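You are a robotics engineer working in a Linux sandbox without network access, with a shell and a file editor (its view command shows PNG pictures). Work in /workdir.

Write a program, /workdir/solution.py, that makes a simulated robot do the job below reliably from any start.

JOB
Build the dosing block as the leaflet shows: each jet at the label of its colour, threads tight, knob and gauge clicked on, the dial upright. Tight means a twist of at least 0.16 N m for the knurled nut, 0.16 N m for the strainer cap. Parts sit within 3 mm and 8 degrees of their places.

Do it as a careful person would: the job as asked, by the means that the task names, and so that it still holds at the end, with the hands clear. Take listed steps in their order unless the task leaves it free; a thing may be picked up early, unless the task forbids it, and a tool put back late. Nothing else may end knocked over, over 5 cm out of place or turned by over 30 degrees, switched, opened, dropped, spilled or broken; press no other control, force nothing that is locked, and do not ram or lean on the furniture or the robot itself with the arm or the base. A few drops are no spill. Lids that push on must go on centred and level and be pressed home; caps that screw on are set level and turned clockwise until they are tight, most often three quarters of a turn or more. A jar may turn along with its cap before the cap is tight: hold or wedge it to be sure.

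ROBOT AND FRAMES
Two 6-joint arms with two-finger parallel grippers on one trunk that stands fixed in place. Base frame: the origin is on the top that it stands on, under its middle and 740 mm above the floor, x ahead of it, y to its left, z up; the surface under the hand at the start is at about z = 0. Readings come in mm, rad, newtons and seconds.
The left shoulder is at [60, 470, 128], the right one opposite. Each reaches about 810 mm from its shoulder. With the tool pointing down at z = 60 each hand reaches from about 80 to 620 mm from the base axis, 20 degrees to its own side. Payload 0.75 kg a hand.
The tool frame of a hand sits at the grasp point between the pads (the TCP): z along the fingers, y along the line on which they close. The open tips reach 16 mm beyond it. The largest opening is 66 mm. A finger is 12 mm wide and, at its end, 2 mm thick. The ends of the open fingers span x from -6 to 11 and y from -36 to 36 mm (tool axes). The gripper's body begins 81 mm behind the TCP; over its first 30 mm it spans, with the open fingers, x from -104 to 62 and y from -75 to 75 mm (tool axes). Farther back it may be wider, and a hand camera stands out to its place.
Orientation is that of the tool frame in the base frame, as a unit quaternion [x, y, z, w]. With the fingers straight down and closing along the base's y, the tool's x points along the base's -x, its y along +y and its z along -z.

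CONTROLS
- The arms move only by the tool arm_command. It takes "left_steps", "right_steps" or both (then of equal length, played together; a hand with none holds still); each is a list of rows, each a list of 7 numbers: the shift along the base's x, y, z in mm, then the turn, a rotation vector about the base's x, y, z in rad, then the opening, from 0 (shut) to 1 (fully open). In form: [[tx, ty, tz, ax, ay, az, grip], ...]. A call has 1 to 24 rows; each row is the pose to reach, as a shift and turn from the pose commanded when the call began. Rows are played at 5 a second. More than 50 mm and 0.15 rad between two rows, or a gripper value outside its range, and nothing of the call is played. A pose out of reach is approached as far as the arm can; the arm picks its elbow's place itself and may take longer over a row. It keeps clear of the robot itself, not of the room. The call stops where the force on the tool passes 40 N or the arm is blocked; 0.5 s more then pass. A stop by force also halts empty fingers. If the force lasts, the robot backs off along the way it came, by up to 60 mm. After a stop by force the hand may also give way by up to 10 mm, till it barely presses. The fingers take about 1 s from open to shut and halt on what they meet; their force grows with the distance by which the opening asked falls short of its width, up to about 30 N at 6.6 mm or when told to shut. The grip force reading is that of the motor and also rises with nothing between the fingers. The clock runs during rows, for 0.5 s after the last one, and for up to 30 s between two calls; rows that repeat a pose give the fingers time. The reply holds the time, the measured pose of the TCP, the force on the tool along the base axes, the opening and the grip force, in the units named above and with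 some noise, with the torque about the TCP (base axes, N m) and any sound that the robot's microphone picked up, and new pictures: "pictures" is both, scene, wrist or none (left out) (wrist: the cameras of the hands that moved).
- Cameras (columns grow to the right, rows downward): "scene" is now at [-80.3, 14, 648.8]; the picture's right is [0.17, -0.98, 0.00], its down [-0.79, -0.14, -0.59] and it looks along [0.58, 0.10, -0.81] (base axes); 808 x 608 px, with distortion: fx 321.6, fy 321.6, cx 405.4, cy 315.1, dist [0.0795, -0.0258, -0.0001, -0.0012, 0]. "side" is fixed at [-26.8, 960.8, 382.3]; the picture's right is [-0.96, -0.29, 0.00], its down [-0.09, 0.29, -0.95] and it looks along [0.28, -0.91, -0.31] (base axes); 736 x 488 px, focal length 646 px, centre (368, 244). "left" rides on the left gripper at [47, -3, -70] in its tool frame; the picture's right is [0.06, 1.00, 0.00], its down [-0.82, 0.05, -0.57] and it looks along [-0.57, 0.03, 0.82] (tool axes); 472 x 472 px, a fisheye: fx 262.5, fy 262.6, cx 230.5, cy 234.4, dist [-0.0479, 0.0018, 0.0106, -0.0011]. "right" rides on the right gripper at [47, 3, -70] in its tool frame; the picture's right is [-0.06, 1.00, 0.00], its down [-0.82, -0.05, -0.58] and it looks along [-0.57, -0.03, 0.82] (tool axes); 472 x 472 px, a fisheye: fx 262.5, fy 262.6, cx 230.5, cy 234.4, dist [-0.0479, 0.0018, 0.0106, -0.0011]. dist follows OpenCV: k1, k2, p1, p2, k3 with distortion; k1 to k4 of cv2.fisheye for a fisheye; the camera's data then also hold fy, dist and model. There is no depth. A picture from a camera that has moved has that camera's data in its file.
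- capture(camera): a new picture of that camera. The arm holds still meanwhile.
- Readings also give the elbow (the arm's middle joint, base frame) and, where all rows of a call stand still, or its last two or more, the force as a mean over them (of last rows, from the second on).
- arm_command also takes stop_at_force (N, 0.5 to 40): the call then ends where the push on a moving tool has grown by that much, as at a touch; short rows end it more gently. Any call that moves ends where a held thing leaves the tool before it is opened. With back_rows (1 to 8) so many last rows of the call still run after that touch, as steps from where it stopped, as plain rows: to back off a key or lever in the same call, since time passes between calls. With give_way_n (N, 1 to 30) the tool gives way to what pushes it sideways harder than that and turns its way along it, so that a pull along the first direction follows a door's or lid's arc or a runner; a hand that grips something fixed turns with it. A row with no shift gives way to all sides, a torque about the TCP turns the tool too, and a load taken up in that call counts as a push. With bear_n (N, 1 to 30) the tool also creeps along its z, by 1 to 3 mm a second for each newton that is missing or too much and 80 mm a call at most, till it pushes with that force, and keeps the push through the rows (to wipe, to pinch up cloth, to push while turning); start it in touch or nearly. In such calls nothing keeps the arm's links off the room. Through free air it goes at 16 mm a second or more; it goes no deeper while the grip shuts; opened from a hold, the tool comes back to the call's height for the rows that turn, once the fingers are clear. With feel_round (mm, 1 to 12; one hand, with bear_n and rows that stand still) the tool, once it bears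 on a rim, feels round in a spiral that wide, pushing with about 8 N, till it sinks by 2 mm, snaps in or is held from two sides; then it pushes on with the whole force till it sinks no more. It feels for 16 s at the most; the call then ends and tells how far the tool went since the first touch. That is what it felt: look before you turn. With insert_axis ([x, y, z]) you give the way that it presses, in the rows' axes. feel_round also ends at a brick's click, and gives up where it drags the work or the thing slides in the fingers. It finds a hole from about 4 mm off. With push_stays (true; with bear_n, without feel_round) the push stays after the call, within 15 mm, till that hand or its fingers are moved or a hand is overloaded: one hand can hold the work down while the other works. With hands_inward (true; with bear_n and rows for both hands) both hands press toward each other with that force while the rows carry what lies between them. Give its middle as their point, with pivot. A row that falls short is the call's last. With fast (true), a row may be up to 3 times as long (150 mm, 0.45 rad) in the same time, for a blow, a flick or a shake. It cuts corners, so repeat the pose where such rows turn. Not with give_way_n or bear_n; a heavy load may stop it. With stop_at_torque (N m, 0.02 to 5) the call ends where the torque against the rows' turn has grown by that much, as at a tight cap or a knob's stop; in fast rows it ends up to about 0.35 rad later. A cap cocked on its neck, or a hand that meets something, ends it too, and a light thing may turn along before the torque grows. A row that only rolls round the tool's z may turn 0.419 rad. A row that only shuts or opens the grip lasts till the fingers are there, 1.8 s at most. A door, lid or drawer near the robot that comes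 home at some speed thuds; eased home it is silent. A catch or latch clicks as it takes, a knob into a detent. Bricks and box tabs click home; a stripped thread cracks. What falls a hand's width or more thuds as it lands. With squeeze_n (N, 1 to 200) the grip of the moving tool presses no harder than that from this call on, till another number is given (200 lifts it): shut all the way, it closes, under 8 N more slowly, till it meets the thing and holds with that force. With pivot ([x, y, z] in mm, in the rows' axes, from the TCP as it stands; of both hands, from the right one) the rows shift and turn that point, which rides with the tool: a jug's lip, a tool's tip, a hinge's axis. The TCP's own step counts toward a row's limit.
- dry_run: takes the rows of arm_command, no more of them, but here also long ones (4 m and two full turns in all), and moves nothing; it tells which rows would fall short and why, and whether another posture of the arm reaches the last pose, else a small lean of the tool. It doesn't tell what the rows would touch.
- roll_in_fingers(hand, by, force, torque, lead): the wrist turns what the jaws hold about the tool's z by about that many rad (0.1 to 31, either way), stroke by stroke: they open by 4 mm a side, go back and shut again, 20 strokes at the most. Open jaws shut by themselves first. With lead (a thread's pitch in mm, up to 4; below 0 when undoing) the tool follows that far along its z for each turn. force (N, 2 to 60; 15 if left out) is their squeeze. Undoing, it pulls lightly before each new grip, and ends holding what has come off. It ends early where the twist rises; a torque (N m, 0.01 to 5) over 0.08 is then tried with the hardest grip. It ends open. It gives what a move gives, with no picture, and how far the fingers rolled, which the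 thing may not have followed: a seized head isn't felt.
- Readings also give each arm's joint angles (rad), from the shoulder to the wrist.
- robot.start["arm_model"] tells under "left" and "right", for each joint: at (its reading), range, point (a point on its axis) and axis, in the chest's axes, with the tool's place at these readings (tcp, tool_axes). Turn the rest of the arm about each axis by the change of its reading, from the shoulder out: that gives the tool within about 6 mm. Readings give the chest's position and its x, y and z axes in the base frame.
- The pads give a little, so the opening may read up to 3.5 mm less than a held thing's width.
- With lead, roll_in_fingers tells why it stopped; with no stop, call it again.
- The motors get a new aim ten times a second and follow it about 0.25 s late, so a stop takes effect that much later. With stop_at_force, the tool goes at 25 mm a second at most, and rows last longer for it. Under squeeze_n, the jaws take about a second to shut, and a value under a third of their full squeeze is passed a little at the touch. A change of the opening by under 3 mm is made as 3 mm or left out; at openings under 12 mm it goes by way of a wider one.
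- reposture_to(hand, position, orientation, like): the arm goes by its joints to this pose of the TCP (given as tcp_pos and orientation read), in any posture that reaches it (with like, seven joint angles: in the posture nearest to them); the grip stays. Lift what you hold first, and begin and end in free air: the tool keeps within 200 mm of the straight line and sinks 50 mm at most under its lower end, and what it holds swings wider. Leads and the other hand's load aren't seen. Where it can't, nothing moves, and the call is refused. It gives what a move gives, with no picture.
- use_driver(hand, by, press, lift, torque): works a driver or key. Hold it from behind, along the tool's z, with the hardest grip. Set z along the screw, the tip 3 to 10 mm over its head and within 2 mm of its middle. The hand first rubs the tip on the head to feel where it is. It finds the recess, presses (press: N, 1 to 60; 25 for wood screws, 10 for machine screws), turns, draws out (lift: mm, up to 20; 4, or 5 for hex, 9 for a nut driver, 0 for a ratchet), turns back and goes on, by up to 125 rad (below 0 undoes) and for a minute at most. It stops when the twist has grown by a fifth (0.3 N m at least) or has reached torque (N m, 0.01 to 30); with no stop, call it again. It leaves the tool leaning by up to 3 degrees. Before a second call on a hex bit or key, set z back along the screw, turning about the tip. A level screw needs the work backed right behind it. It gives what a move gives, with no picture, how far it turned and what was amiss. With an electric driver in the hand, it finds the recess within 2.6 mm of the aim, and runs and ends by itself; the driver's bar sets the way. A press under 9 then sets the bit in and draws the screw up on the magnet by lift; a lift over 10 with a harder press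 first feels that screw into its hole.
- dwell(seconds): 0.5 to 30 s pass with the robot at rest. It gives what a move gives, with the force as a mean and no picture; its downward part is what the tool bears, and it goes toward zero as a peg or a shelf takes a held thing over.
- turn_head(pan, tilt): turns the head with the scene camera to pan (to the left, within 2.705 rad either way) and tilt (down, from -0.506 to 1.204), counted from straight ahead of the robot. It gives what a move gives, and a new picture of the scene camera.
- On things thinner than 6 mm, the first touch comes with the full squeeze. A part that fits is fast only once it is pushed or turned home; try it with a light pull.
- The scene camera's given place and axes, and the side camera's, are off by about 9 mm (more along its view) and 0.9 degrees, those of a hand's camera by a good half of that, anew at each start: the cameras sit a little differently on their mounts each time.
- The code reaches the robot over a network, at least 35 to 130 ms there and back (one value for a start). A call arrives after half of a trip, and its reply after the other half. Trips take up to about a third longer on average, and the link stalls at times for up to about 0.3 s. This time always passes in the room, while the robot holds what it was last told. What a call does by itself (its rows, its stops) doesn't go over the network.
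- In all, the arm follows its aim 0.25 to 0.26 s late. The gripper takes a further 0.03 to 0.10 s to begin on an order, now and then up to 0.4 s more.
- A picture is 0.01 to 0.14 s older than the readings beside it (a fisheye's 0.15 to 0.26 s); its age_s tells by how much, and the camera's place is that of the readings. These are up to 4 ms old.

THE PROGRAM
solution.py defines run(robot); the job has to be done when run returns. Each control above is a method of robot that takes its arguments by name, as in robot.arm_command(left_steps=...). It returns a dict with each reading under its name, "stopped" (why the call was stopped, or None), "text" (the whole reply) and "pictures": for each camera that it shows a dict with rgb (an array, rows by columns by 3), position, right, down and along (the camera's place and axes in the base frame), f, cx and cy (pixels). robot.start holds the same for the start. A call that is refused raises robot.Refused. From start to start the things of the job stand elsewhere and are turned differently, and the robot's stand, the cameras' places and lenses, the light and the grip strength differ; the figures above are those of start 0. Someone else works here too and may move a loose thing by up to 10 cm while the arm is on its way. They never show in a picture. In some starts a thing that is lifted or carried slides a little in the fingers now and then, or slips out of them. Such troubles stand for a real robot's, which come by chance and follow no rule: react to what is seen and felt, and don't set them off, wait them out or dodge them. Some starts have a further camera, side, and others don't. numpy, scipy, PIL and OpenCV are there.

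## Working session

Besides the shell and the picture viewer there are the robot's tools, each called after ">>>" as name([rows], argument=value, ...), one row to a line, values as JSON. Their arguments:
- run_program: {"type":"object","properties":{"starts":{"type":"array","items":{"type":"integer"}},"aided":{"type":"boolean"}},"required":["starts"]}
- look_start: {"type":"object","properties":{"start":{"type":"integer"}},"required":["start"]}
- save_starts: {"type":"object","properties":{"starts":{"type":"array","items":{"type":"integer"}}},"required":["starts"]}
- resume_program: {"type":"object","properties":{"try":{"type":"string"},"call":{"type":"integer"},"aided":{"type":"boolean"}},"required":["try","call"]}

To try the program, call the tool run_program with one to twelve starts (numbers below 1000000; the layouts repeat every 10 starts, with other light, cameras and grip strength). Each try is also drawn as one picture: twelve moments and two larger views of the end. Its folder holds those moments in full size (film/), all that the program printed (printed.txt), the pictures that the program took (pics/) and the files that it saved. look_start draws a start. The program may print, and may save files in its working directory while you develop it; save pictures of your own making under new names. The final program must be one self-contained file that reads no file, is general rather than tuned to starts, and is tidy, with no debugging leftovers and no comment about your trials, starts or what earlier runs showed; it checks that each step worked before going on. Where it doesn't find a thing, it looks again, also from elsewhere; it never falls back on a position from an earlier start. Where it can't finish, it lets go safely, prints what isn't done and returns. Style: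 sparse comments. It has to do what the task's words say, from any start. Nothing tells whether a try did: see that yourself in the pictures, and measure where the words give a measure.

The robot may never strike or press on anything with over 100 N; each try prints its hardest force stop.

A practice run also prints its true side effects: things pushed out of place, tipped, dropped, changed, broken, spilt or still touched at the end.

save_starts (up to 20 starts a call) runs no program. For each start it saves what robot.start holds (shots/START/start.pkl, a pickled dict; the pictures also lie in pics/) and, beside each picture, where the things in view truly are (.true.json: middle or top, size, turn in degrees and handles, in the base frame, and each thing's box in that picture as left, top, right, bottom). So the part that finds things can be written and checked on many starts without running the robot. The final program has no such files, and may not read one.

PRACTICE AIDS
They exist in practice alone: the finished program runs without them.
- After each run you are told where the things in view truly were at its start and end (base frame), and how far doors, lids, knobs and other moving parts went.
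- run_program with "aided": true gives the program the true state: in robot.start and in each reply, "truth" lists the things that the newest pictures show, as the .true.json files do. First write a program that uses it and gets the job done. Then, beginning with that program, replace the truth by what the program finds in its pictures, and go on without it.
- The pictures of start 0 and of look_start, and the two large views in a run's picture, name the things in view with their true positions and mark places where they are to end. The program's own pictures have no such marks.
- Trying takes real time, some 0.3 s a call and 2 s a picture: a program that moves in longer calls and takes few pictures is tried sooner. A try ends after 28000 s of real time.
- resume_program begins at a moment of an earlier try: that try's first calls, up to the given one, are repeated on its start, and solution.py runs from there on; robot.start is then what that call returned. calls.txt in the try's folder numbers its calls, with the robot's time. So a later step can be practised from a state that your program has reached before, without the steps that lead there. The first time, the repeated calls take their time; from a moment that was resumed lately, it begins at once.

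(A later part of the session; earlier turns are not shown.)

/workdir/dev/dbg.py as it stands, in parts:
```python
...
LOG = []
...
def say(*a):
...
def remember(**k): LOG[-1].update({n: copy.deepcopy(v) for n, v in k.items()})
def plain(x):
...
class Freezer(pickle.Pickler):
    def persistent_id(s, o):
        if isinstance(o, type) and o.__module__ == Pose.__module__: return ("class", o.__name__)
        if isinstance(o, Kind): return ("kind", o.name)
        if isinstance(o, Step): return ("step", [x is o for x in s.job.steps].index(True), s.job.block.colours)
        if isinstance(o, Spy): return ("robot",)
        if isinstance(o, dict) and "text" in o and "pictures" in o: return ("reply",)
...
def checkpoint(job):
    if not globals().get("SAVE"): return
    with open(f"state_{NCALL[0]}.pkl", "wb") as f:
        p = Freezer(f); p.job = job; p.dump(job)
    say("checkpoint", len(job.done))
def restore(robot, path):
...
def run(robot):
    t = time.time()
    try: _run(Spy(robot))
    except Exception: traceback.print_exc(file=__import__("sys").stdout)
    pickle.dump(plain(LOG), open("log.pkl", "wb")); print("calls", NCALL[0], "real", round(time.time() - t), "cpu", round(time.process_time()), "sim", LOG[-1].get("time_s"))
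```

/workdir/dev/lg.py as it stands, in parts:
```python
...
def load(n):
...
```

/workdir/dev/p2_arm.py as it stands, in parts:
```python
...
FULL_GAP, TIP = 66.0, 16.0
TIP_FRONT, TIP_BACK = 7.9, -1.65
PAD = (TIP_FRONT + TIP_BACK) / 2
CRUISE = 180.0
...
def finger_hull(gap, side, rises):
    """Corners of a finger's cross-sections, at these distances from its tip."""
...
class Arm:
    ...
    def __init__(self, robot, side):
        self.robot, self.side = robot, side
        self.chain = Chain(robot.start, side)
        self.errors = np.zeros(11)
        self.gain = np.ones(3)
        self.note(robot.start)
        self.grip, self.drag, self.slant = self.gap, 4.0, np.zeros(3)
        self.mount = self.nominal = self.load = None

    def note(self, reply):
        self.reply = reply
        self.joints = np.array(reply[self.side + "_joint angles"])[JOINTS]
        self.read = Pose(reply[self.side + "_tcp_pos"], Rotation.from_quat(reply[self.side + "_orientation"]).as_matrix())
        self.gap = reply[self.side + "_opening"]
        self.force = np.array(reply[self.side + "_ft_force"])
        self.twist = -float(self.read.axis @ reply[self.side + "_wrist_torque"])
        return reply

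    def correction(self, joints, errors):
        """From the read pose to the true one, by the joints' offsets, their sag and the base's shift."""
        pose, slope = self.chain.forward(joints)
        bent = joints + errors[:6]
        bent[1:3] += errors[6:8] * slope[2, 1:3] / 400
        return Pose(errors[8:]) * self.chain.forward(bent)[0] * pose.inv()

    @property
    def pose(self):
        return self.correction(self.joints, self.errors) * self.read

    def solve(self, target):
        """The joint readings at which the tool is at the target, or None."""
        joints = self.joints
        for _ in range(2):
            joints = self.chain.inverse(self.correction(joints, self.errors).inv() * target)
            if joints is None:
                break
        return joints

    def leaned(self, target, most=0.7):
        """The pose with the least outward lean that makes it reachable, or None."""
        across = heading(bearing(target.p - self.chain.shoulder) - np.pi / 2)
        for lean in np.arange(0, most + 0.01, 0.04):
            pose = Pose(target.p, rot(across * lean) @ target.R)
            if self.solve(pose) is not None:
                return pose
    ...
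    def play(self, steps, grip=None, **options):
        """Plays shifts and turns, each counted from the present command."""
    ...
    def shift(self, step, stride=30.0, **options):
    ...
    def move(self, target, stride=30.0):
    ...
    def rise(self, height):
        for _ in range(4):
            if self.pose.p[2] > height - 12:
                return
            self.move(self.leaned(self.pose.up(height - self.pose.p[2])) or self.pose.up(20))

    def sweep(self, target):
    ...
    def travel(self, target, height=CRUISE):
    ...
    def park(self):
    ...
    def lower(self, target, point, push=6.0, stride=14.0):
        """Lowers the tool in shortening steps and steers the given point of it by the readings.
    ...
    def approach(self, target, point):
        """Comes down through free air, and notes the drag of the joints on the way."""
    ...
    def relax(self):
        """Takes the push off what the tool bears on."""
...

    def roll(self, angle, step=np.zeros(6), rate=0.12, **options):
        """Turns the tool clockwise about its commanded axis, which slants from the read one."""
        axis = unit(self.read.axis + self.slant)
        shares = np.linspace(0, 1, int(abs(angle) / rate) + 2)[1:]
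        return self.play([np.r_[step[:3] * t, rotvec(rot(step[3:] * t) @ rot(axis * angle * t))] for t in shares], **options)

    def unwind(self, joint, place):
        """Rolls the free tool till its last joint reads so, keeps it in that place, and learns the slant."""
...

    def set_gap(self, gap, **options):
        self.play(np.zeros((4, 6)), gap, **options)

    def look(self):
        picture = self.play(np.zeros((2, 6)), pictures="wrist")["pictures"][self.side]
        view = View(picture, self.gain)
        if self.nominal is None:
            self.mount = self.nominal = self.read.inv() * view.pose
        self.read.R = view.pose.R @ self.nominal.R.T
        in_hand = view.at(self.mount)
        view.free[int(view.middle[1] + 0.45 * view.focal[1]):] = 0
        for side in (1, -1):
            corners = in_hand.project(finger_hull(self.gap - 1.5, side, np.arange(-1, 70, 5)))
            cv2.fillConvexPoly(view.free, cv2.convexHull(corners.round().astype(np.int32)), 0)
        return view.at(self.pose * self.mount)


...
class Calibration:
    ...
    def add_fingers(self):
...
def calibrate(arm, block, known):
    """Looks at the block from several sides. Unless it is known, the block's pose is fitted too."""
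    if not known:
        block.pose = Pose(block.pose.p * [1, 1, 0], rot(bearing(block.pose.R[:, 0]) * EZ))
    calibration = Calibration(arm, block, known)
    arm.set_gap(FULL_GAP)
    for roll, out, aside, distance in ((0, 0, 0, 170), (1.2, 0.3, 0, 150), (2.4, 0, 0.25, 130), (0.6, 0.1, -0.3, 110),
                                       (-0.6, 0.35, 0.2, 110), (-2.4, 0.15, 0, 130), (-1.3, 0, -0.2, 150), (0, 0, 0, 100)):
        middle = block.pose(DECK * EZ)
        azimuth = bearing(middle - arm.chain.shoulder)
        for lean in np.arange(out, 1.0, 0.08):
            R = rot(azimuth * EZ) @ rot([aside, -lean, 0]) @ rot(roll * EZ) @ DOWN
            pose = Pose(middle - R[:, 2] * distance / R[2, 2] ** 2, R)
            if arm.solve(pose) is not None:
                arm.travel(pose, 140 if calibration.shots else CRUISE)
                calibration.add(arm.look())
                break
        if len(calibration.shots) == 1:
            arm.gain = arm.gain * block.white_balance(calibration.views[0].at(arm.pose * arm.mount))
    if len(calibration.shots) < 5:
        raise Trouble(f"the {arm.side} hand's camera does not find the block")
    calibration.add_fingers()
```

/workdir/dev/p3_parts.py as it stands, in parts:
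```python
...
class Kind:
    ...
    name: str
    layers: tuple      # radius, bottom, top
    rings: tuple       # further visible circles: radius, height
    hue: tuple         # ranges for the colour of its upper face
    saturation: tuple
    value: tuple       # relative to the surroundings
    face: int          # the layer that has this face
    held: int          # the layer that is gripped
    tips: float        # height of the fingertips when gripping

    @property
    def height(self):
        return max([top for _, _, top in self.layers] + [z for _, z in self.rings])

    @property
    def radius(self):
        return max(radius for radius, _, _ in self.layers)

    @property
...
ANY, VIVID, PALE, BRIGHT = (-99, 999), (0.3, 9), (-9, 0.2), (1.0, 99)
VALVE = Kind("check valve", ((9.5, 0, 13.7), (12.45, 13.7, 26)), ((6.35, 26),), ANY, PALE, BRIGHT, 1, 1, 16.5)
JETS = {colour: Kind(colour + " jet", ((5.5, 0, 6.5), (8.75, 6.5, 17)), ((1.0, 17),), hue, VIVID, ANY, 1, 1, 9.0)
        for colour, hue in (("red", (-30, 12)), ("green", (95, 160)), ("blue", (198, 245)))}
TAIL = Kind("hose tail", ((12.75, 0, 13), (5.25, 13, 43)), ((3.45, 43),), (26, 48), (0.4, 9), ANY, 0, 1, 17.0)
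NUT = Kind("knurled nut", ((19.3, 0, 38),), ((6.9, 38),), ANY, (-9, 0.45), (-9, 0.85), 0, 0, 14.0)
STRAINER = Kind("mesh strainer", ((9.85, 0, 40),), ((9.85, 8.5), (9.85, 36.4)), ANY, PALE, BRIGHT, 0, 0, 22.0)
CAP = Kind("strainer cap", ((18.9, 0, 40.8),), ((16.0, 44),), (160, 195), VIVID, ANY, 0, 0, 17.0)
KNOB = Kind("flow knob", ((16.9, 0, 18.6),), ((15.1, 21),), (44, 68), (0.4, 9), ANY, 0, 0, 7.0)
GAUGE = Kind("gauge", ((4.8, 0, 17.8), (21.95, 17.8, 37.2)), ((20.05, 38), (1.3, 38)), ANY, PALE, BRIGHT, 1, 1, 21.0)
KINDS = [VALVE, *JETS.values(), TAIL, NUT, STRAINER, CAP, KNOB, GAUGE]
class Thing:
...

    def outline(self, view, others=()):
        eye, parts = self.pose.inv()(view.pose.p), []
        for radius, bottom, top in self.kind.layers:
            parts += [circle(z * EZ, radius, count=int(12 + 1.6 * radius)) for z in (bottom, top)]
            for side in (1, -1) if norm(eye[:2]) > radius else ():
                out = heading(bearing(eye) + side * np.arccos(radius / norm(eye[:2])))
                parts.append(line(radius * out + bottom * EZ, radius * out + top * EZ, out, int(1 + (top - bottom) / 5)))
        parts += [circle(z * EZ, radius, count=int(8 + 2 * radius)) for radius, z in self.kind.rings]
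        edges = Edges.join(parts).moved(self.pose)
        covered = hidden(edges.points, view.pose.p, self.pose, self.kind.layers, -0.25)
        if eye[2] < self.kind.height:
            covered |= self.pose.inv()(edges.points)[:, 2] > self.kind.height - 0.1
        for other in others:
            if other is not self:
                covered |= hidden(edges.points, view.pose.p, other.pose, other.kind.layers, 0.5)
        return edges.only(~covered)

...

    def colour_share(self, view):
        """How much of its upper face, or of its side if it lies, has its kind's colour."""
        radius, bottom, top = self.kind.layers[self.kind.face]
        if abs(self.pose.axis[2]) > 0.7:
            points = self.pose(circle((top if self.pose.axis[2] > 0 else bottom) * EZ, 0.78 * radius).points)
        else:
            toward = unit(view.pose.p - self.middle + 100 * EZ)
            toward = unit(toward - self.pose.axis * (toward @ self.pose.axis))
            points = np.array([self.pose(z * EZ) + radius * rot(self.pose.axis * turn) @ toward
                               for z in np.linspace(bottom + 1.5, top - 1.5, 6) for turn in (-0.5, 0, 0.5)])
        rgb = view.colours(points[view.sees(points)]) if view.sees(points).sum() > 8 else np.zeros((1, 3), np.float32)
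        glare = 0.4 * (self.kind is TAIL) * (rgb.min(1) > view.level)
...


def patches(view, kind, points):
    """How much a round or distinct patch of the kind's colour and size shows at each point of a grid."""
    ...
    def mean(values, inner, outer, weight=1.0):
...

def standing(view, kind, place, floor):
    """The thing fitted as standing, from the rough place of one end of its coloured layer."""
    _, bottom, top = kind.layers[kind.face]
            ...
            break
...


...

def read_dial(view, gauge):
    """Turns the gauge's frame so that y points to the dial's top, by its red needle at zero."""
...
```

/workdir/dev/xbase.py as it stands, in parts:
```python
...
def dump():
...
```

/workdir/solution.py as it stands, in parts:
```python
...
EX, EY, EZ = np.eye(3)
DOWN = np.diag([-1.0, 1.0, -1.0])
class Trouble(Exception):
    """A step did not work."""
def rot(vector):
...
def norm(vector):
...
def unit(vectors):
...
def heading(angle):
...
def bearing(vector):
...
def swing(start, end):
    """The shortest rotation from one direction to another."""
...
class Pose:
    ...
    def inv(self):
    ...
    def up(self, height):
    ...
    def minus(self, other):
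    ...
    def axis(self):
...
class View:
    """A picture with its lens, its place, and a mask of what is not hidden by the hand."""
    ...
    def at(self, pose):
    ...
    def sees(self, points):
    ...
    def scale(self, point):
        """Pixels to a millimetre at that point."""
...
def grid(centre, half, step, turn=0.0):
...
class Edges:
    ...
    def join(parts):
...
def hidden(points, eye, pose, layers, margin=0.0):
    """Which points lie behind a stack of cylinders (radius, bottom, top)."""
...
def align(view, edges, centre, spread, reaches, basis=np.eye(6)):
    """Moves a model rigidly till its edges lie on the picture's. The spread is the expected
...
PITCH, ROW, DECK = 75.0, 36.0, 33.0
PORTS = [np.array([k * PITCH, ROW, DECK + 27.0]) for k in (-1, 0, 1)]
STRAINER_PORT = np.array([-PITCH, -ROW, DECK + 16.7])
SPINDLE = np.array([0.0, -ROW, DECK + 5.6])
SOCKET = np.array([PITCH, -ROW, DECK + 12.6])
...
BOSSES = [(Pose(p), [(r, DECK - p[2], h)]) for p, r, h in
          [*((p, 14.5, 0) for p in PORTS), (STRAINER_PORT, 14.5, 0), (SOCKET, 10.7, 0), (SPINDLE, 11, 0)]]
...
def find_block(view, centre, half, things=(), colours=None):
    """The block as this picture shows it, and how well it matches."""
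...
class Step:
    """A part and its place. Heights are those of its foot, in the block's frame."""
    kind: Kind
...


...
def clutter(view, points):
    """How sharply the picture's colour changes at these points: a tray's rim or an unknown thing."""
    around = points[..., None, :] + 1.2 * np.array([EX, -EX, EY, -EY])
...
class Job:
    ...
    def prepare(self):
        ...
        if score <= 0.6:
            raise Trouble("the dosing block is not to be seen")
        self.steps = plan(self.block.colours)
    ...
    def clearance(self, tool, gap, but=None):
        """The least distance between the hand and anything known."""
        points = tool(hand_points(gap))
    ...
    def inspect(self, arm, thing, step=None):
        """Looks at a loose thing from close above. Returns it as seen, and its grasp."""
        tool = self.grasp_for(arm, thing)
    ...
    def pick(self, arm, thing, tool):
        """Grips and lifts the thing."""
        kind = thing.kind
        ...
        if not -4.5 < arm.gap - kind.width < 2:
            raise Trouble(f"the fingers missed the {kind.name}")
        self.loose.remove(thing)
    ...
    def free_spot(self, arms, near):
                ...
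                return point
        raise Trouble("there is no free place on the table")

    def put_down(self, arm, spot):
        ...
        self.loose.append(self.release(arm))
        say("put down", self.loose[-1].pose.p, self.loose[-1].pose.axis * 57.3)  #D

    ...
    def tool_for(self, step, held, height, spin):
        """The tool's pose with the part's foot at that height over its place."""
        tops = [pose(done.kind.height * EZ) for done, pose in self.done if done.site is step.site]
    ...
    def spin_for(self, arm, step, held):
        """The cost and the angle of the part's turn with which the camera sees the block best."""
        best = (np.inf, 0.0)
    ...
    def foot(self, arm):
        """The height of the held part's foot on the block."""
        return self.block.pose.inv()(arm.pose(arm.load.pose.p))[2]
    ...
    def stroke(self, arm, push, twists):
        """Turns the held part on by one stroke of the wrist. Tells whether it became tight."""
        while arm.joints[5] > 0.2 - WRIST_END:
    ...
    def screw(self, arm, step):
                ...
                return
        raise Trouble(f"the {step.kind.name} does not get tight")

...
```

```bash
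cd /workdir/dev; cat > p4_job.py <<'E'


# ---------------------------------------------------------------- the bench

SPINS = np.arange(24) * np.pi / 12
TABLE = 2.0


def hand_points(gap):
    """Points on the outside of the fingers and of the hand's body, in the tool's frame."""
    fingers = [finger_hull(gap, side, np.arange(0, 61, 6)) for side in (1, -1)]
    boxes = (((40, 62), (-18, 18), -72), ((-104, -40), (-25, 25), -85), ((-40, 40), (-75, 75), -81))
    faces = [[[x, y, z] for x in np.linspace(*xs, 5) for y in np.linspace(*ys, 7)] for xs, ys, z in boxes]
    return np.concatenate(fingers), np.concatenate(faces)


def distance_to(points, pose, layers):
    local = pose.inv()(points)
    across = np.linalg.norm(local[..., :2], axis=-1)
    return np.min([np.hypot((across - radius).clip(0), np.maximum(bottom - local[..., 2], local[..., 2] - top).clip(0))
                   for radius, bottom, top in layers], 0)


def clutter(view, points):
    """How sharply the picture's colour changes at these points: a tray's rim or an unknown thing."""
    around = points[..., None, :] + 1.2 * np.array([EX, -EX, EY, -EY])
    colours = view.colours(around)
    change = abs(colours[..., ::2, :] - colours[..., 1::2, :]).sum((-1, -2)) / (colours.sum(-1).mean(-1) + 60)
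    return change * view.sees(around).all(-1)


def apart(one, other):
    return norm((one - other)[:2])


def cheapest(options):
    return min(options, key=lambda option: option[0], default=(np.inf, None))


class Bench:
    """What is where."""

    def __init__(self, block, arms):
        self.block = block
        self.robot_parts = [(Pose(arm.chain.shoulder * [1, 1, 0]), [(85, 0, 200)]) for arm in arms] + [(Pose(), [(60, 0, 700)])]
        self.loose, self.done, self.views, self.misses = [], [], [], []

    @property
    def fitted(self):
        return [Thing(step.kind, self.block.pose * pose) for step, pose in self.done]

    def beyond_block(self, point):
        return float(np.max(abs(self.block.pose.inv()(point)[:2]) - [125, 78]))

    def forget(self, thing):
        self.loose = [other for other in self.loose if other is not thing]

    def observe(self, view, centre, half, sought=None):
        """Notes the loose things that the picture shows. The sought kind may lie anyhow, also on the block."""
        def on_table(point):
            return self.beyond_block(point) > 0 and apart(point, view.pose.p) < 1.5 * view.pose.p[2]

        def on_block(point):
            return self.beyond_block(point) <= -10 and all(apart(point, thing.middle) > 20 for thing in self.fitted)

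        found = [thing for kind in KINDS for thing in detect(view, kind, centre, half, TABLE, on_table, kind is sought)]
        if sought:
            found += detect(view, sought, centre, half, self.block.pose(DECK * EZ)[2], on_block, True)
        fresh = []
        for thing in sorted(found, key=lambda thing: -thing.merit):
            def distinct(other):
                return apart(other.middle, thing.middle) > 0.8 * (other.kind.radius + thing.kind.radius)

            if all(map(distinct, fresh)) and sum(apart(miss, thing.middle) < 12 for miss in self.misses) < 3:
                fresh.append(thing)
                self.loose = [*filter(distinct, self.loose), thing]
        say(" observed", [(t.kind.name, *t.middle.round().astype(int).tolist(), round(t.score, 2), round(t.pose.tilt, 1)) for t in fresh])  #D
        return fresh

    def see_block(self, view, held=()):
        """Refines the block's pose. Tells whether the picture shows it there."""
        start, sharp = self.block.pose, view.scale(self.block.pose(DECK * EZ))
        for reaches in ((4, 3, 2, 1.5), (2, 1.5, 1.5)):
            match = align(view, self.block.outline(view, [*self.fitted, *held]), view.pose.p * [1, 1, 0] + DECK * EZ,
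                          (3, 3, 3, 0.01, 0.01, 0.02), [max(1.5, mm * sharp) for mm in reaches])
            self.block.pose = match.motion * self.block.pose
        say("block", match.score, match.seen, self.block.pose.minus(start) * [1, 1, 1, 57.3, 57.3, 57.3])  #D
        remember(block=self.block.pose)  #D
        if match.score < 0.5:
            self.block.pose = start
        return match.score >= 0.5

    def clearance(self, tool, gap, but=None):
        """The least distance between the hand and anything known."""
        fingers, body = map(tool, hand_points(gap))
        points = np.r_[fingers, body]
        solids = [(thing.pose, thing.kind.layers) for thing in self.loose + self.fitted
                  if thing is not but and norm(thing.pose.p - tool.p) < 220]
        solids += [(self.block.pose * pose, layers) for pose, layers in BOSSES] + self.robot_parts
        block = np.linalg.norm((abs(self.block.pose.inv()(points)) - [113, 67, DECK]).clip(0), axis=1)
        return min(body[:, 2].min() - 8, block.min(), *(distance_to(points, *solid).min() for solid in solids))

    def free_spots(self, near):
        """Bare, flat places on the table, the best first."""
        points = grid(np.array([250.0, near[1], 1]), 220, 2.5)
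        disc = cv2.getStructuringElement(cv2.MORPH_ELLIPSE, (29, 29))
        rough = np.min([cv2.dilate(cv2.blur(np.where(view.sees(points), clutter(view, points), 1), (2, 2)), disc)
                        for view in self.views], 0)
        options = []
        for point, roughness in zip(points[::5, ::5].reshape(-1, 3), rough[::5, ::5].ravel()):
            room = min(self.beyond_block(point) + 15, norm(point) - 75, 470 - point[0],
                       *(apart(thing.middle, point) - thing.kind.radius for thing in self.loose))
            if room > 45 and roughness < 0.3:
                options.append((20 * max(roughness, 0.05) + apart(point, near) / 400 - min(room, 75) / 30, point))
        spots = []
        for cost, point in sorted(options, key=lambda option: option[0]):
            if all(apart(point, spot) > 30 for _, spot in spots):
                spots.append((cost, point))
        return spots


# ---------------------------------------------------------------- picking up and putting down

def askew(held):
    """The angle between a held part's axis and the fingers."""
    return np.pi - held.tilt


def grasps(thing):
    """Tool poses in which the fingers close on the thing's held layer."""
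    kind, tilt = thing.kind, thing.pose.tilt
    if tilt < 0.2:
        for yaw in SPINS:
            R = rot(yaw * EZ) @ DOWN
            yield Pose(thing.pose(kind.tips * EZ) - R @ [0 if kind in (NUT, CAP) else PAD, 0, TIP], R)
        return
    _, bottom, top = kind.layers[kind.held]
    middle = thing.pose((bottom + top) / 2 * EZ if kind is not TAIL else 20 * EZ)
    for yaw in SPINS[::2] if tilt > 2.9 else bearing(thing.pose.axis) + np.array([0, np.pi]):
        for lean in (0, 0.35, -0.35, 0.7, -0.7, 0.8, -0.8, 0.9, -0.9):
            R = rot(yaw * EZ) @ rot(lean * EY) @ DOWN
            room = middle[2] - thing.lowest - 2 - (TIP_FRONT - PAD) * abs(np.sin(lean))
            yield Pose(middle - R @ [PAD, 0, TIP - min(8, room / np.cos(lean))], R)


class Hand(Arm):
    """An arm that finds, grips and stands things on the bench."""

    bench = load = None

    def survey(self, turn, reach, sought=None):
        turn *= -np.sign(self.chain.shoulder[1])
        self.look_down(self.chain.shoulder + reach * heading(turn), turn, sought)

    def look_down(self, point, yaw, sought=None):
        pose = self.leaned(Pose([point[0], point[1], 190], rot(yaw * EZ) @ DOWN))
        if pose is not None:
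            self.open()
            self.travel(pose)
            view = self.look()
            self.bench.views = [*self.bench.views[-11:], view]
            self.bench.observe(view, view.pose.p * [1, 1, 0], 250, sought)

    def grasp_for(self, thing, view=None, extra=None):
        """The cost and the tool's pose of the best grasp."""
        kind, gap, options = thing.kind, thing.kind.width + 14, []
        for tool in grasps(thing):
            joints = self.solve(tool)
            if joints is None:
                continue
            held, room = tool.inv() * thing.pose, self.bench.clearance(tool, gap, thing)
            cost = 0.1 * abs(joints[5]) + 0.05 * abs(joints[5] - self.joints[5]) + 0.4 * max(0, 9 - room) + 5 * (room < 2)
            if thing.pose.tilt >= 0.2:
                cost += askew(held) + 4 * (askew(held) > 0.8) + 1.5 * (np.pi - tool.tilt) * (thing.pose.tilt < 2.2 and askew(held) > 0.8)
            if view is not None:
                low = tool(np.concatenate([hand_points(width)[0] for width in np.arange(kind.width + 2, gap + 3, 3)]))
                low = low[low[:, 2] < 17] * [1, 1, 0] + 9 * EZ
                if len(low):
                    cost += 4 * np.mean(clutter(view, low) * ~hidden(low, view.pose.p, thing.pose, kind.layers, 2))
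            options.append((cost + (extra(held) if extra else 0), tool))
        return cheapest(options)

    def inspect(self, thing, extra=None):
        """Looks at a loose thing from close above. Returns it as seen, and its grasp."""
        kind, tool = thing.kind, self.grasp_for(thing)[1]
        for attempt in range(4):
            hover = Pose(thing.middle + (kind.height / 2 + 48) * EZ, swing(tool.axis, -EZ) @ tool.R)
            self.open()
            self.travel(self.leaned(hover) or hover, hover.p[2] if apart(hover.p, self.pose.p) < 15 else CRUISE)
            view = self.look()
            self.bench.forget(thing)
            seen = [other for other in self.bench.observe(view, thing.middle, 120, kind) if other.kind is kind]
            if not seen:
                break
            thing = min(seen, key=lambda other: apart(other.middle, thing.middle))
            thing.refine(view, self.bench.loose)
            tool = self.grasp_for(thing, view, extra)[1]
            say("seen", kind.name, thing.pose.p, thing.pose.tilt * 57.3, thing.score, bearing(thing.pose.R[:, 0]) * 57.3)  #D
            remember(things=[(kind.name, thing.pose)])  #D
            if tool is None:
                break
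            if apart(thing.middle, self.pose.p) < 14 and (attempt > 1 or abs(tool.minus(self.pose)[5]) < 0.6):
                return thing, tool
        raise Trouble(f"the {kind.name} is not where it was seen")

    def pick(self, thing, tool):
        """Grips and lifts the thing."""
        kind = thing.kind
        if np.pi - tool.tilt > 0.2:
            self.travel(tool.up(kind.radius + 20), tool.p[2] + 80)
            before = thing.middle
            thing.fit(self.look(), (2, 2, 1, 0.02, 0.02, 0.05), (3, 2, 1.5, 1))
            say("leaned look", thing.score, thing.middle - before, askew(tool.inv() * thing.pose) * 57.3)  #D
            remember(things=[(kind.name, thing.pose)])  #D
            tool = Pose(tool.p + (thing.middle - before) * (thing.score > 0.5), tool.R)
        self.set_gap(kind.width + 14 - 6 * any(apart(miss, thing.middle) < 12 for miss in self.bench.misses))
        self.approach(tool, np.array([PAD, 0, TIP]))
        self.relax()
        self.bench.forget(thing)
        held = self.pose.inv() * thing.pose
        short = self.pose.p[2] - tool.p[2]
        if short < 5:
            self.set_gap(0)
        say("gripped", self.gap, held.p, "short", short)  #D
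        if short >= 5 or not -4.5 < self.gap - kind.width < 2.5:
            self.bench.misses.append(thing.middle)
            self.bench.loose.append(thing)
            raise Trouble(f"the fingers missed the {kind.name}")
        self.load = Thing(kind, Pose([held.p[0], 0, held.p[2]], swing(held.axis, unit(held.axis * [1, 0, 1])) @ held.R))
        self.move(self.pose.up(45), 12)

    def holds(self):
        return self.load is not None and self.gap > self.load.kind.width - 5

    def see_load(self):
        """Refines the held thing's pose in the hand. Returns the picture."""
        view = self.look()
        if not self.holds():
            raise Trouble(f"the {self.load.kind.name} slipped out of the fingers")
        kind, before, in_hand, trials = self.load.kind, self.load.pose, view.at(self.mount), []
        for tilt, drop in ((0.03 * (kind.height / 40) ** 2, 0), (0.15, 0), (0.1, 7), (0.1, 14)):
            trial = Thing(kind, Pose(before.p + drop * EZ, before.R))
            trial.fit(in_hand, (2, 0.7, 3, 0.01, tilt, 1e-4), (4, 3, 2, 1.5))
            trial.fit(in_hand, (1, 0.5, 1.5, 0.005, tilt / 2, 1e-4), (1, 0.7, 0.5))
            trials.append((-trial.score - 0.1 * (not trials), trial))
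        self.load = cheapest(trials)[1]
        if kind is GAUGE and askew(before) < 0.5:
            read_dial(in_hand, self.load)
        say("held", [round(t.score, 2) for _, t in trials], self.load.pose.p, "moved", self.load.pose.minus(before) * [1, 1, 1, 57.3, 57.3, 57.3], "axis", self.load.pose.axis * 57.3)  #D
        remember(things=[(kind.name, self.pose * self.load.pose)])  #D
        return view

    def release(self):
        self.relax()
        thing = Thing(self.load.kind, self.pose * self.load.pose)
        self.set_gap(thing.kind.width + 13)
        self.load = None
        self.move(self.pose.up(50), 12)
        return thing

    def resting_poses(self, spot):
        """Poses for the held thing on that spot: standing if the hand can do that, else lying."""
        held = self.load.pose
        for spin in SPINS:
            if askew(held) < 0.9:
                yield Pose(spot, rot(spin * EZ))
            else:
                R = rot(spin * EZ) @ DOWN @ held.R
                thing = Thing(self.load.kind, Pose(R=swing(R[:, 2], unit(R[:, 2] * [1, 1, 0])) @ R))
                yield Pose(spot - thing.middle * [1, 1, 0] - thing.lowest * EZ, thing.pose.R)

    def resting_place(self, taker):
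        """Where to put the held thing so that the taker can grip it well."""
        kind, options = self.load.kind, []
        near = np.array([200.0, 0, 0]) if taker is not self else (self.pose.p + [200, 0, 0]) / 2
        for rank, spot in self.bench.free_spots(near):
            here = []
            for goal in self.resting_poses(spot):
                tool = goal * self.load.pose.inv()
                joints = self.solve(tool)
                if joints is not None and self.solve(tool.up(40)) is not None:
                    room = self.bench.clearance(tool, kind.width + 14)
                    here.append((rank + 0.1 * abs(joints[5]) + 0.4 * max(0, 12 - room) + 9 * (room < 2), goal))
            here = here[::2] if askew(self.load.pose) >= 0.9 else sorted(here, key=lambda option: option[0])[:1]
            options += [(cost + taker.grasp_for(Thing(kind, goal))[0], goal) for cost, goal in here]
            if rank + 1.0 > cheapest(options)[0] or len(options) > 80:
                break
        cost, goal = cheapest(options)
        if cost == np.inf:
            raise Trouble("there is no free place on the table")
        say("spot", goal.p, goal.axis, cost)  #D
        return goal

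    def put_down(self, taker):
        for _ in range(3):
            goal = self.resting_place(taker)
            hover = goal.up(35) * self.load.pose.inv()
            self.travel(self.leaned(hover) or hover)
            view = self.see_load()
            carried = Thing(self.load.kind, self.pose * self.load.pose)
            others = [thing for thing in self.bench.observe(view, goal.p, 60) if apart(thing.middle, goal.p) < 45]
            for thing in others:
                if thing.kind is carried.kind or hidden(thing.middle[None], view.pose.p, carried.pose, carried.kind.layers, 4)[0]:
                    self.bench.forget(thing)
            if not any(thing in self.bench.loose for thing in others):
                break
        held = self.load.pose
        if not self.approach(goal.up(9) * held.inv(), held.p):
            self.lower(goal.up(-9) * held.inv(), held.p, push=2.5, stride=1.5)
        thing = self.release()
        thing.score = 1.0
        self.bench.loose.append(thing)
        say("put down", thing.pose.p, thing.pose.axis * 57.3)  #D


# ---------------------------------------------------------------- the job

WRIST_END, LEAD, THREAD, TIGHT = 2.55, 1.5, 17.0, 0.23


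@dataclass
class Step:
    """A part and its place. Heights are those of its foot, in the block's frame."""
    kind: Kind
    site: np.ndarray
    clear: float       # top of what stands there before it
    entry: float       # where it would land on a rim if it were off centre
    seat: float
    fastening: str = None
    travel: float = 0.0  # how far fastening takes it down

    @property
    def rest(self):
        return self.seat + self.travel


def plan(colours):
    rim = PORTS[0][2]
    shoulder = rim + VALVE.height - VALVE.layers[0][2]
    jet_seat = shoulder - JETS["red"].layers[0][2]
    jet_top, pin_top, sieve_seat = jet_seat + JETS["red"].height, SPINDLE[2] + 12, DECK + 5
    return [*(Step(VALVE, port, rim, rim, shoulder - VALVE.height) for port in PORTS),
            *(Step(JETS[colour], port, shoulder, shoulder, jet_seat) for colour, port in zip(colours, PORTS)),
            *(Step(TAIL, port, jet_top, jet_top, shoulder) for port in PORTS),
            *(Step(NUT, port, shoulder + TAIL.height, shoulder + TAIL.layers[0][2], rim - 7.6, "screw", 4.8) for port in PORTS),
            Step(STRAINER, STRAINER_PORT, STRAINER_PORT[2], STRAINER_PORT[2], sieve_seat),
            Step(CAP, STRAINER_PORT, sieve_seat + STRAINER.height, sieve_seat + STRAINER.height, STRAINER_PORT[2] - 7.6, "screw", 4.8),
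            Step(GAUGE, SOCKET, SOCKET[2], SOCKET[2], SOCKET[2] - 10.2, "click", 1.6),
            Step(KNOB, SPINDLE, pin_top, pin_top, SPINDLE[2] + 0.3, "click", 1.6)]


class Job:
    def __init__(self, robot):
        self.robot = robot
        self.hands = [Hand(robot, "left"), Hand(robot, "right")]
        self.bench, self.steps, self.last_seen = None, [], None

    @property
    def block(self):
        return self.bench.block

    def use(self, hand):
        for other in self.hands:
            if other is not hand:
                other.park()
        return hand

    # ------------------------------------------------------------ finding

    def spot_block(self, fresh):
        """The block as the head's camera shows it."""
        if not fresh:
            score, block = find_block(View(self.robot.start["pictures"]["scene"]), np.array([300.0, 0, 0]), 260)
            if score > 0.6:
                return block
        for hand in self.hands:
            hand.park()
        for pan in (0.2, -0.3, 0.6):
            picture = self.robot.turn_head(pan=pan, tilt=1.0)["pictures"]["scene"]
            score, block = find_block(View(picture), np.array([300.0, 0, 0]), 300)
            if score > 0.5:
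                return block
        raise Trouble("the dosing block is not to be seen")

    def prepare(self, fresh):
        block = self.spot_block(fresh)
        self.bench, self.steps = Bench(block, self.hands), plan(block.colours)
        self.hands.sort(key=lambda hand: norm(hand.chain.shoulder - block.pose.p))
        for hand in self.hands:
            hand.bench = self.bench
            calibrate(self.use(hand), block, known=hand is not self.hands[0])
            for turn, reach in ((0.6, 450), (0.8, 290), (0.1, 320)):
                hand.survey(turn, reach)
        say("loose", [(t.kind.name, *t.pose.p.round().astype(int).tolist()) for t in self.bench.loose])  #D

    def find_block_again(self, hand):
        last = self.block.pose
        for yaw, height in ((0, 240), (1.6, 240), (-1.6, 280)):
            yaw += bearing(last.p - hand.chain.shoulder)
            hand.travel(hand.leaned(Pose(last.p * [1, 1, 0] + height * EZ, rot(yaw * EZ) @ DOWN), 1.0) or hand.pose)
            view = hand.look()
            _, block = find_block(view, last.p, 130, colours=self.block.colours)
            if block is not None:
                self.block.pose = Pose([*block.pose.p[:2], last.p[2]], rot(bearing(block.pose.R[:, 0]) * EZ))
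                if self.bench.see_block(view):
                    return
            self.block.pose = last
        raise Trouble("the dosing block is not to be seen")

    def search(self, kind):
        """Looks round more and more widely, and pauses after each look."""
        yield
        for point in [] if self.last_seen is None else [self.last_seen]:
            hand = self.use(min(self.hands, key=lambda hand: norm(hand.chain.shoulder - point)))
            for turn in (0, 2.1, -2.1):
                yield hand.look_down(point, bearing(point - hand.chain.shoulder) + turn, kind)
        for hand in self.hands:
            for turn, reach in ((0.1, 320), (0.6, 450), (0.8, 290), (0.1, 470), (1.1, 450), (-0.5, 380), (1.3, 330), (0.85, 560)):
                yield self.use(hand).survey(turn, reach, kind)

    def find(self, kind):
        for _ in self.search(kind):
            for thing in sorted((thing for thing in self.bench.loose if thing.kind is kind), key=lambda thing: -thing.merit):
                if any(hand.grasp_for(thing)[1] is not None for hand in self.hands):
                    self.last_seen = thing.middle
                    return thing
        raise Trouble(f"no {kind.name} is to be found within reach")

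    def fetch(self, fitter, step):
        """Gets the step's part upright into the fitter's fingers."""
        for _ in range(6):
            for hand in self.hands:
                if hand is fitter and hand.load and askew(hand.load.pose) < 0.2:
                    return
                if hand.load:
                    hand.put_down(fitter)
            thing = self.find(step.kind)
            hand = self.use(min(self.hands, key=lambda hand: hand.grasp_for(thing)[0] + 6 * (hand is not fitter)))
            dial = (lambda held: min(9, self.spin_for(hand, step, held)[0] / 2)) if step.kind is GAUGE and hand is fitter else None
            hand.pick(*hand.inspect(thing, dial))
        raise Trouble(f"the {step.kind.name} cannot be gripped upright")

    # ------------------------------------------------------------ fitting

    def tool_for(self, step, held, height, spin):
        """The tool's pose with the part's foot at that height over its place."""
        tops = [pose(done.kind.height * EZ) for done, pose in self.bench.done if done.site is step.site]
        middle = (tops[-1] + step.site) / 2 if tops and not step.fastening else step.site
        return self.block.pose * Pose([middle[0], middle[1], height], rot(spin * EZ)) * held.inv()

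    def spin_for(self, hand, step, held):
        """The cost and the angle of the part's turn with which the camera sees the block best."""
        options = []
        for spin in [0.0] if step.kind is GAUGE else SPINS:
            tool = self.tool_for(step, held, step.seat, spin)
            joints = hand.solve(tool)
            if joints is not None:
                eye = self.block.pose.inv()(tool(hand.mount.p))
                cost = norm(eye[:2] * [0.6, 1]) / 40 + max(0, abs(joints[5]) - 2.2)
                cost += 0.4 * max(0, 6 - self.bench.clearance(tool.up(3), step.kind.width + 10))
                options.append((cost + (step.fastening == "screw") * max(0, joints[5] - 0.8), spin))
        return cheapest(options)

    def fitter_for(self, step):
        for hand in self.hands:
            yaw = bearing(self.block.pose(step.site) - hand.chain.shoulder)
            if hand.solve(Pose(self.block.pose(step.site).clip(None, [999, 999, 0]) + (step.entry + 45) * EZ, rot(yaw * EZ) @ DOWN)) is not None:
                return hand
        raise Trouble("the block is out of reach")

    def foot(self, hand):
        """The height of the held part's foot on the block."""
        return self.block.pose.inv()(hand.pose(hand.load.pose.p))[2]

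    def insert(self, hand, step):
        """Sets the held part into its place, and keeps hold of it."""
        spin = self.spin_for(hand, step, hand.load.pose)[1]
        if spin is None:
            hand.put_down(hand)
            raise Trouble(f"the {step.kind.name} has to be gripped another way")
        hover = self.tool_for(step, hand.load.pose, step.clear + 22, spin)
        hand.travel(hand.leaned(hover) or hover)
        view = hand.see_load()
        held = hand.load.pose
        if hand.load.score < 0.45 or askew(held) > 0.2:
            hand.put_down(hand)
            raise Trouble(f"the {step.kind.name} has shifted in the fingers")
        if not self.bench.see_block(view, [Thing(step.kind, hand.pose * held)]):
            self.find_block_again(hand)
            raise Trouble("the block has been moved")
        touched = hand.approach(self.tool_for(step, held, step.clear + 3, spin), held.p)
        for height, stride in ((step.entry + 2, 6), (step.entry - 3, 1.5), (step.rest - 6, 3.5)):
            touched = touched or hand.lower(self.tool_for(step, held, height, spin), held.p, stride=stride)
        say("foot", self.block.pose.inv()(hand.pose(held.p)) - [*step.site[:2], step.rest], touched, "drag", hand.drag)  #D
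        if touched and hand.holds() and step.rest + 3.5 < self.foot(hand) < step.entry + 4:
            hand.play(np.zeros((4, 6)), bear_n=8, feel_round=3)
            say("felt", self.foot(hand) - step.rest, hand.reply["text"][:200])  #D
        if not touched or not hand.holds() or self.foot(hand) > step.rest + 3.5:
            raise Trouble(f"the {step.kind.name} did not go into its place")

    def stroke(self, hand, turned, twists):
        """Turns the held part on by one stroke of the wrist. Tells whether it became tight."""
        while hand.joints[5] > 0.2 - WRIST_END:
            angle, free = min(0.9, hand.joints[5] + WRIST_END), np.median(twists)
            late = turned + WRIST_END - hand.joints[5] + angle > THREAD
            feed = -LEAD * angle / (2 * np.pi) + np.clip(0.15 * (hand.force[2] - (2.0 if turned else 5.0)), -0.6, 0.6)
            reply = hand.roll(angle, np.r_[feed * EZ, 0, 0, 0], 0.06 if late else 0.14, stop_at_torque=0.14)
            say(" turn", turned + WRIST_END - hand.joints[5], hand.twist, hand.force, self.foot(hand), hand.pose.axis[:2] * 57.3)  #D
            twists.append(hand.twist)
            nudges = 6 * bool(reply["stopped"])
            while (nudges > 0 or hand.twist > free + 0.1) and hand.joints[5] > -0.25 - WRIST_END:
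                before, nudges = hand.twist, nudges - 1
                hand.roll(0.025 if before < free + TIGHT else 0.005)
                say(" nudge", hand.joints[5], hand.twist, hand.force, self.foot(hand))  #D
                if min(before, hand.twist) > free + TIGHT:
                    say("tight", before, hand.twist, free, "turned", turned + WRIST_END - hand.joints[5], "foot", self.foot(hand))  #D
                    return True
        return False

    def screw(self, hand, step):
        """Turns the part tight, stroke by stroke."""
        hand.relax()
        twists, turned = [], 0.0
        part = hand.pose * hand.load.pose
        place = Pose(part(step.kind.tips * EZ) + TIP * EZ, self.block.pose.R @ DOWN)
        while turned < 2.5 * THREAD:
            hand.set_gap(step.kind.width + 13)
            hand.unwind(WRIST_END, place)
            twists.append(max(0.03, abs(hand.twist)))
            hand.load.pose = hand.pose.inv() * part
            hand.set_gap(0)
            if not hand.holds():
                break
            tight = self.stroke(hand, turned, twists)
            turned += WRIST_END - hand.joints[5]
            if tight:
                early = turned < 2 * WRIST_END
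                hand.roll(-turned if early else -0.06)
                if not early:
                    return
                break
            part, place = hand.pose * hand.load.pose, Pose(hand.pose.p, place.R)
        if hand.shift(np.r_[15 * EZ, 0, 0, 0], 2, stop_at_force=10)["stopped"]:
            hand.release()
        raise Trouble(f"the {step.kind.name} does not get tight")

    def press(self, hand, depth):
        """Pushes down till something snaps in, but no deeper than that."""
        start = hand.pose.p[2]
        for _ in range(30):
            if "snap" in hand.sounds or hand.force[2] > 35 or hand.pose.p[2] < start - depth:
                break
            hand.play([[0, 0, -1.5, 0, 0, 0]])
            say(" press", hand.force, hand.pose.p[2] - start, hand.sounds)  #D
        return "snap" in hand.sounds

    def click(self, hand, step):
        """Pushes the part home: in the grip, and with the shut fingertips if it slides in the grip."""
        snapped = self.press(hand, step.travel + 3)
        hand.release()
        for _ in range(2):
            if not snapped:
                hand.set_gap(0)
                top = self.block.pose([*step.site[:2], step.rest + step.kind.height])
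                tool = Pose(top - hand.pose.R @ [PAD, 0, TIP], hand.pose.R)
                if hand.approach(tool.up(4), np.zeros(3)) or hand.lower(tool.up(-6), np.zeros(3), stride=1.5):
                    snapped = self.press(hand, step.travel + 3)
                hand.relax()
                hand.move(hand.pose.up(35), 12)
        if not snapped:
            print(f"the {step.kind.name} was pressed home, but no click was heard")

    def check(self, hand, step):
        """Looks whether the part sits in its place."""
        hand.open()
        for turn in (0, 1.2, -2.4):
            if turn:
                hand.travel(hand.leaned(Pose(hand.pose.p, rot(turn * EZ) @ hand.pose.R)) or hand.pose, hand.pose.p[2] + 20)
            view = hand.look()
            if not self.bench.see_block(view, [Thing(step.kind, self.block.pose * Pose([*step.site[:2], step.seat]))]):
                continue
            thing = Thing(step.kind, self.block.pose * Pose([*step.site[:2], step.seat]))
            thing.fit(view, (1.5, 1.5, 3, 0.03, 0.03, 1e-4), (3, 2, 1.5, 1, 0.7), self.bench.fitted)
            if step.kind is GAUGE:
                read_dial(view, thing)
            pose = self.block.pose.inv() * thing.pose
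            off = pose.minus(Pose([*step.site[:2], step.seat]))
            say("PLACED", step.kind.name, thing.score, off * [1, 1, 1, 57.3, 57.3, 57.3])  #D
            remember(things=[(step.kind.name, thing.pose)])  #D
            if thing.score > 0.5 and norm(off[:2]) < 3 and abs(off[2]) < 3 and norm(off[3:]) < 0.13:
                self.bench.done.append((step, pose))
                return
        self.last_seen = self.block.pose(step.site)
        raise Trouble(f"the {step.kind.name} does not sit in its place")

    def fit(self, step):
        hand = self.fitter_for(step)
        self.fetch(hand, step)
        hand.sounds = ""
        self.insert(self.use(hand), step)
        checkpoint(self)  #D
        if step.fastening == "click":
            self.click(hand, step)
        else:
            if step.fastening == "screw":
                self.screw(hand, step)
            hand.release()
        self.check(hand, step)

    def recover(self):
        """Gets the hands clear of the work, with what they still hold."""
        for hand in self.hands:
            if hand.load:
                hand.set_gap(0)
                if not hand.holds():
                    hand.load, self.last_seen = None, hand.pose.p
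            if not hand.load and hand.grip == 0:
                hand.set_gap(hand.gap + 12)
            hand.rise(CRUISE)

    def persist(self, action, tries):
        for attempt in range(tries):
            try:
                if attempt:
                    self.recover()
                return action(attempt)
            except (Trouble, self.robot.Refused) as trouble:
                print(f"attempt {attempt + 1}: {trouble}")
        raise Trouble("gave up")

    def withdraw(self, _):
        for hand in self.hands:
            if hand.load:
                self.use(hand).put_down(hand)
        for hand in self.hands:
            hand.park()

    def work(self):
        try:
            if not self.bench:  #D
                self.persist(self.prepare, 4)
            for step in self.steps[len(self.bench.done):]:
                checkpoint(self)  #D
                self.persist(lambda _: self.fit(step), 10)
        except Trouble:
            left = [step.kind.name for step in self.steps[len(self.bench.done):]] if self.bench else ["everything"]
            print("not done:", ", ".join(left))
        try:
            self.recover()
            self.persist(self.withdraw, 3)
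        except Trouble:
            print("the hands could not be withdrawn")


def run(robot):
    Job(robot).work()
E
python - <<'E'
s=open('p2_arm.py').read()
s=s.replace("self.mount = self.nominal = self.load = None","self.mount = self.nominal = None")
s=s.replace("        self.gain = np.ones(3)\n","        self.gain, self.sounds = np.ones(3), \"\"\n")
s=s.replace("""        return reply

    def correction""","""        self.sounds += reply.get("heard", "")
        return reply

    def correction""")
s=s.replace('''        self.play(np.zeros((4, 6)), gap, **options)
''','''        self.play(np.zeros((3, 6)), gap)

    def open(self):
        if self.grip < FULL_GAP:
            self.set_gap(FULL_GAP)
''').replace("def set_gap(self, gap, **options):","def set_gap(self, gap):")
s=s.replace("    arm.set_gap(FULL_GAP)\n","    arm.open()\n    arm.errors = np.zeros(11)\n")
s=s.replace("rate=0.12, **options","rate=0.14, **options")
s=s.replace("""    calibration.add_fingers()""","""    calibration.add_fingers()
    if calibration.error > 1.6:
        raise Trouble(f"the {arm.side} hand's pictures of the block do not agree")""")
open('p2_arm.py','w').write(s)

s=open('p3_parts.py').read()
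s=s.replace('''    def outline(self, view, others=()):
        eye, parts''','''    @property
    def lowest(self):
        rise = self.pose.axis[2]
        return self.pose.p[2] + min(z * rise - radius * np.sqrt(max(0, 1 - rise ** 2))
                                    for radius, *ends in self.kind.layers for z in ends)

    @property
    def merit(self):
        return self.score - 0.06 * (self.pose.tilt > 0.2)

    def outline(self, view, others=()):
        eye, parts''')
s=s.replace('''    def colour_share(self''','''    def refine(self, view, others):
        if self.pose.tilt < 0.2:
            self.fit(view, (2, 2, 3, 0.03, 0.03, 1e-4), (1.5, 1, 0.7), others)
            if self.kind is GAUGE:
                read_dial(view, self)
        else:
            self.fit(view, (2, 2, 2, 0.05, 0.05, 0.05), (1.5, 1, 0.7), others)

    def colour_share(self''')
a=s.index("def standing("); b=s.index("def read_dial(")
s=s[:a]+'''def standing(view, kind, place, floor, inverted=False):
    """The thing fitted as standing, from the rough place of one end of its coloured layer."""
    _, bottom, top = kind.layers[kind.face]
    ray, trials = (place - view.pose.p) / (place - view.pose.p)[2], []
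    for sink in (0, (top - bottom) / 2, top - bottom):
        x, y, _ = place - (sink + inverted * (top + bottom - kind.height)) * ray
        thing = Thing(kind, Pose([x, y, floor + kind.height], DOWN) if inverted else Pose([x, y, floor]))
        thing.fit(view, (3, 3, 2, 1e-4, 1e-4, 1e-4), (5, 4, 3, 2))
        thing.fit(view, (2, 2, 4, 0.03, 0.03, 1e-4), (2, 1.5, 1, 0.7))
        trials.append(thing)
        if not 0.3 < thing.score < 0.68:
            break
    return max(trials, key=lambda trial: trial.score)


def lying(view, kind, place, floor):
    """The thing fitted as lying on its side, from the rough place of its coloured layer."""
    radius, bottom, top = kind.layers[kind.face]
    ray, trials = (place - view.pose.p) / (place - view.pose.p)[2], []
    middle = place + (floor + radius - place[2]) * ray
    for turn, tilt in itertools.product(np.arange(12) * np.pi / 6, kind.leans):
        R = rot(heading(turn) * tilt)
        thing = Thing(kind, Pose(middle - R[:, 2] * (bottom + top) / 2, R))
        thing.fit(view, (3, 3, 2, 0.05, 0.05, 0.3), (5, 4, 3, 2))
        trials.append(thing)
    trials = sorted(trials, key=lambda trial: -trial.score)[:4]
    for thing in trials:
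        thing.fit(view, (2, 2, 2, 0.05, 0.05, 0.2), (3, 2, 1.5))
        thing.fit(view, (2, 2, 3, 0.1, 0.1, 0.1), (1.5, 1, 0.7))
    return max(trials, key=lambda trial: trial.score)


def detect(view, kind, centre, half, floor, allowed, fallen=False):
    """The things of this kind that the picture shows round the centre, where it is allowed."""
    found = []
    points = grid(np.r_[centre[:2], floor + kind.layers[kind.face][2]], half + 2 * kind.radius, 1.5)
    merit = patches(view, kind, points)
    peaks = (merit == cv2.dilate(merit, np.ones((11, 11)))) & (merit > 0.22)
    places = [p for p in points[peaks][np.argsort(-merit[peaks])] if norm((p - centre)[:2]) < half and allowed(p)]
    for place in places[:6]:
        trials = [standing(view, kind, place, floor)]
        if fallen and trials[0].score < 0.75:
            trials += [standing(view, kind, place, floor, True), lying(view, kind, place, floor)]
        trials = [thing for thing in trials if thing.merit > 0.58 and thing.colour_share(view) > 0.42]
        found += sorted(trials, key=lambda thing: -thing.merit)[:1]
    return found


'''+s[b:]
s=s.replace('''    tips: float        # height of the fingertips when gripping
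''','''    tips: float        # height of the fingertips when gripping
    leans: tuple = (1.57,)  # tilts at which it can lie
''')
s=s.replace("ANY, 0, 1, 17.0)","ANY, 0, 1, 17.0, (1.57, 1.82))").replace("BRIGHT, 1, 1, 21.0)","BRIGHT, 1, 1, 21.0, (1.57, 0.8))").replace("BRIGHT, 1, 1, 16.5)","BRIGHT, 1, 1, 16.5, (1.5,))")
s=s.replace('''        if eye[2] < self.kind.height:
            covered |= self.pose.inv()(edges.points)[:, 2] > self.kind.height - 0.1
''','''        if eye[2] < self.kind.height:
            covered |= self.pose.inv()(edges.points)[:, 2] > max(self.kind.height, self.kind.layers[-1][2] + 0.2) - 0.1
''')
open('p3_parts.py','w').write(s)
s=open('dbg.py').read()
s=s.replace('if isinstance(o, Step): return ("step", [x is o for x in s.job.steps].index(True), s.job.block.colours)','if isinstance(o, Step): return ("step", [x is o for x in s.job.steps].index(True), s.job.block.colours)')
s=s.replace('say("checkpoint", len(job.done))','say("checkpoint", len(job.bench.done))')
s=s.replace('pickle.dump(plain(LOG)','print("done?", "cpu", round(time.process_time())); pickle.dump(plain(LOG)') if 0 else s
open('dbg.py','w').write(s)
E
cat > xs.py <<'E'
SAVE=True
LOUD=1
E
python build.py debug xs.py; python -m pyflakes ../solution.py 2>/dev/null | head; grep -n "hidden\|covered" p3_parts.py | head
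```

```text
1537 lines
79:        covered = hidden(edges.points, view.pose.p, self.pose, self.kind.layers, -0.25)
81:            covered |= self.pose.inv()(edges.points)[:, 2] > max(self.kind.height, self.kind.layers[-1][2] + 0.2) - 0.1
84:                covered |= hidden(edges.points, view.pose.p, other.pose, other.kind.layers, 0.5)
85:        return edges.only(~covered)
```

```bash
cd /workdir/dev; python - <<'E'
s=open('p2_arm.py').read()
s=s.replace('''        for _ in range(4):
            if self.pose.p[2] > height - 12:
                return
            self.move(self.leaned(self.pose.up(height - self.pose.p[2])) or self.pose.up(20))
''','''        for _ in range(5):
            if self.pose.p[2] > height - 12:
                return
            target = self.pose.up(height - self.pose.p[2])
            if self.solve(target) is None:
                target = self.pose.up(40) if self.pose.p[2] < 125 and self.solve(self.pose.up(40)) is not None else self.leaned(target)
            self.move(target or self.pose.up(20))
''')
open('p2_arm.py','w').write(s)
s=open('p4_job.py').read()
s=s.replace('''        self.last_seen = self.block.pose(step.site)
        raise Trouble(f"the {step.kind.name} does not sit in its place")
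''','''        if step.fastening:
            print(f"the {step.kind.name} is fast, but the pictures do not confirm its place")
            self.bench.done.append((step, seat))
            return
        self.last_seen = self.block.pose(step.site)
        if thing.score > 0.5:
            thing.score = 1.0
            self.bench.loose.append(thing)
        raise Trouble(f"the {step.kind.name} does not sit in its place")
''')
s=s.replace('''        hand.open()
        for turn in (0, 1.2, -2.4):''','''        seat = Pose([*step.site[:2], step.seat])
        hand.open()
        for turn in (0, 1.2, -2.4):''')
s=s.replace('''            if not self.bench.see_block(view, [Thing(step.kind, self.block.pose * Pose([*step.site[:2], step.seat]))]):
                continue
            thing = Thing(step.kind, self.block.pose * Pose([*step.site[:2], step.seat]))
''','''            if not self.bench.see_block(view, [Thing(step.kind, self.block.pose * seat)]) and turn:
                self.find_block_again(hand)
                view = hand.look()
            thing = Thing(step.kind, self.block.pose * seat)
''').replace("off = pose.minus(Pose([*step.site[:2], step.seat]))","off = pose.minus(seat)")
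s=s.replace('''            yaw = bearing(self.block.pose(step.site) - hand.chain.shoulder)
            if hand.solve(Pose(self.block.pose(step.site).clip(None, [999, 999, 0]) + (step.entry + 45) * EZ, rot(yaw * EZ) @ DOWN)) is not None:
''','''            point = self.block.pose([*step.site[:2], step.entry + 40])
            if hand.solve(Pose(point, rot(bearing(point - hand.chain.shoulder) * EZ) @ DOWN)) is not None:
''')
open('p4_job.py','w').write(s)
E
python build.py debug xs.py; python -c "import ast;ast.parse(open('/workdir/solution.py').read())"
```

```text
1549 lines
```

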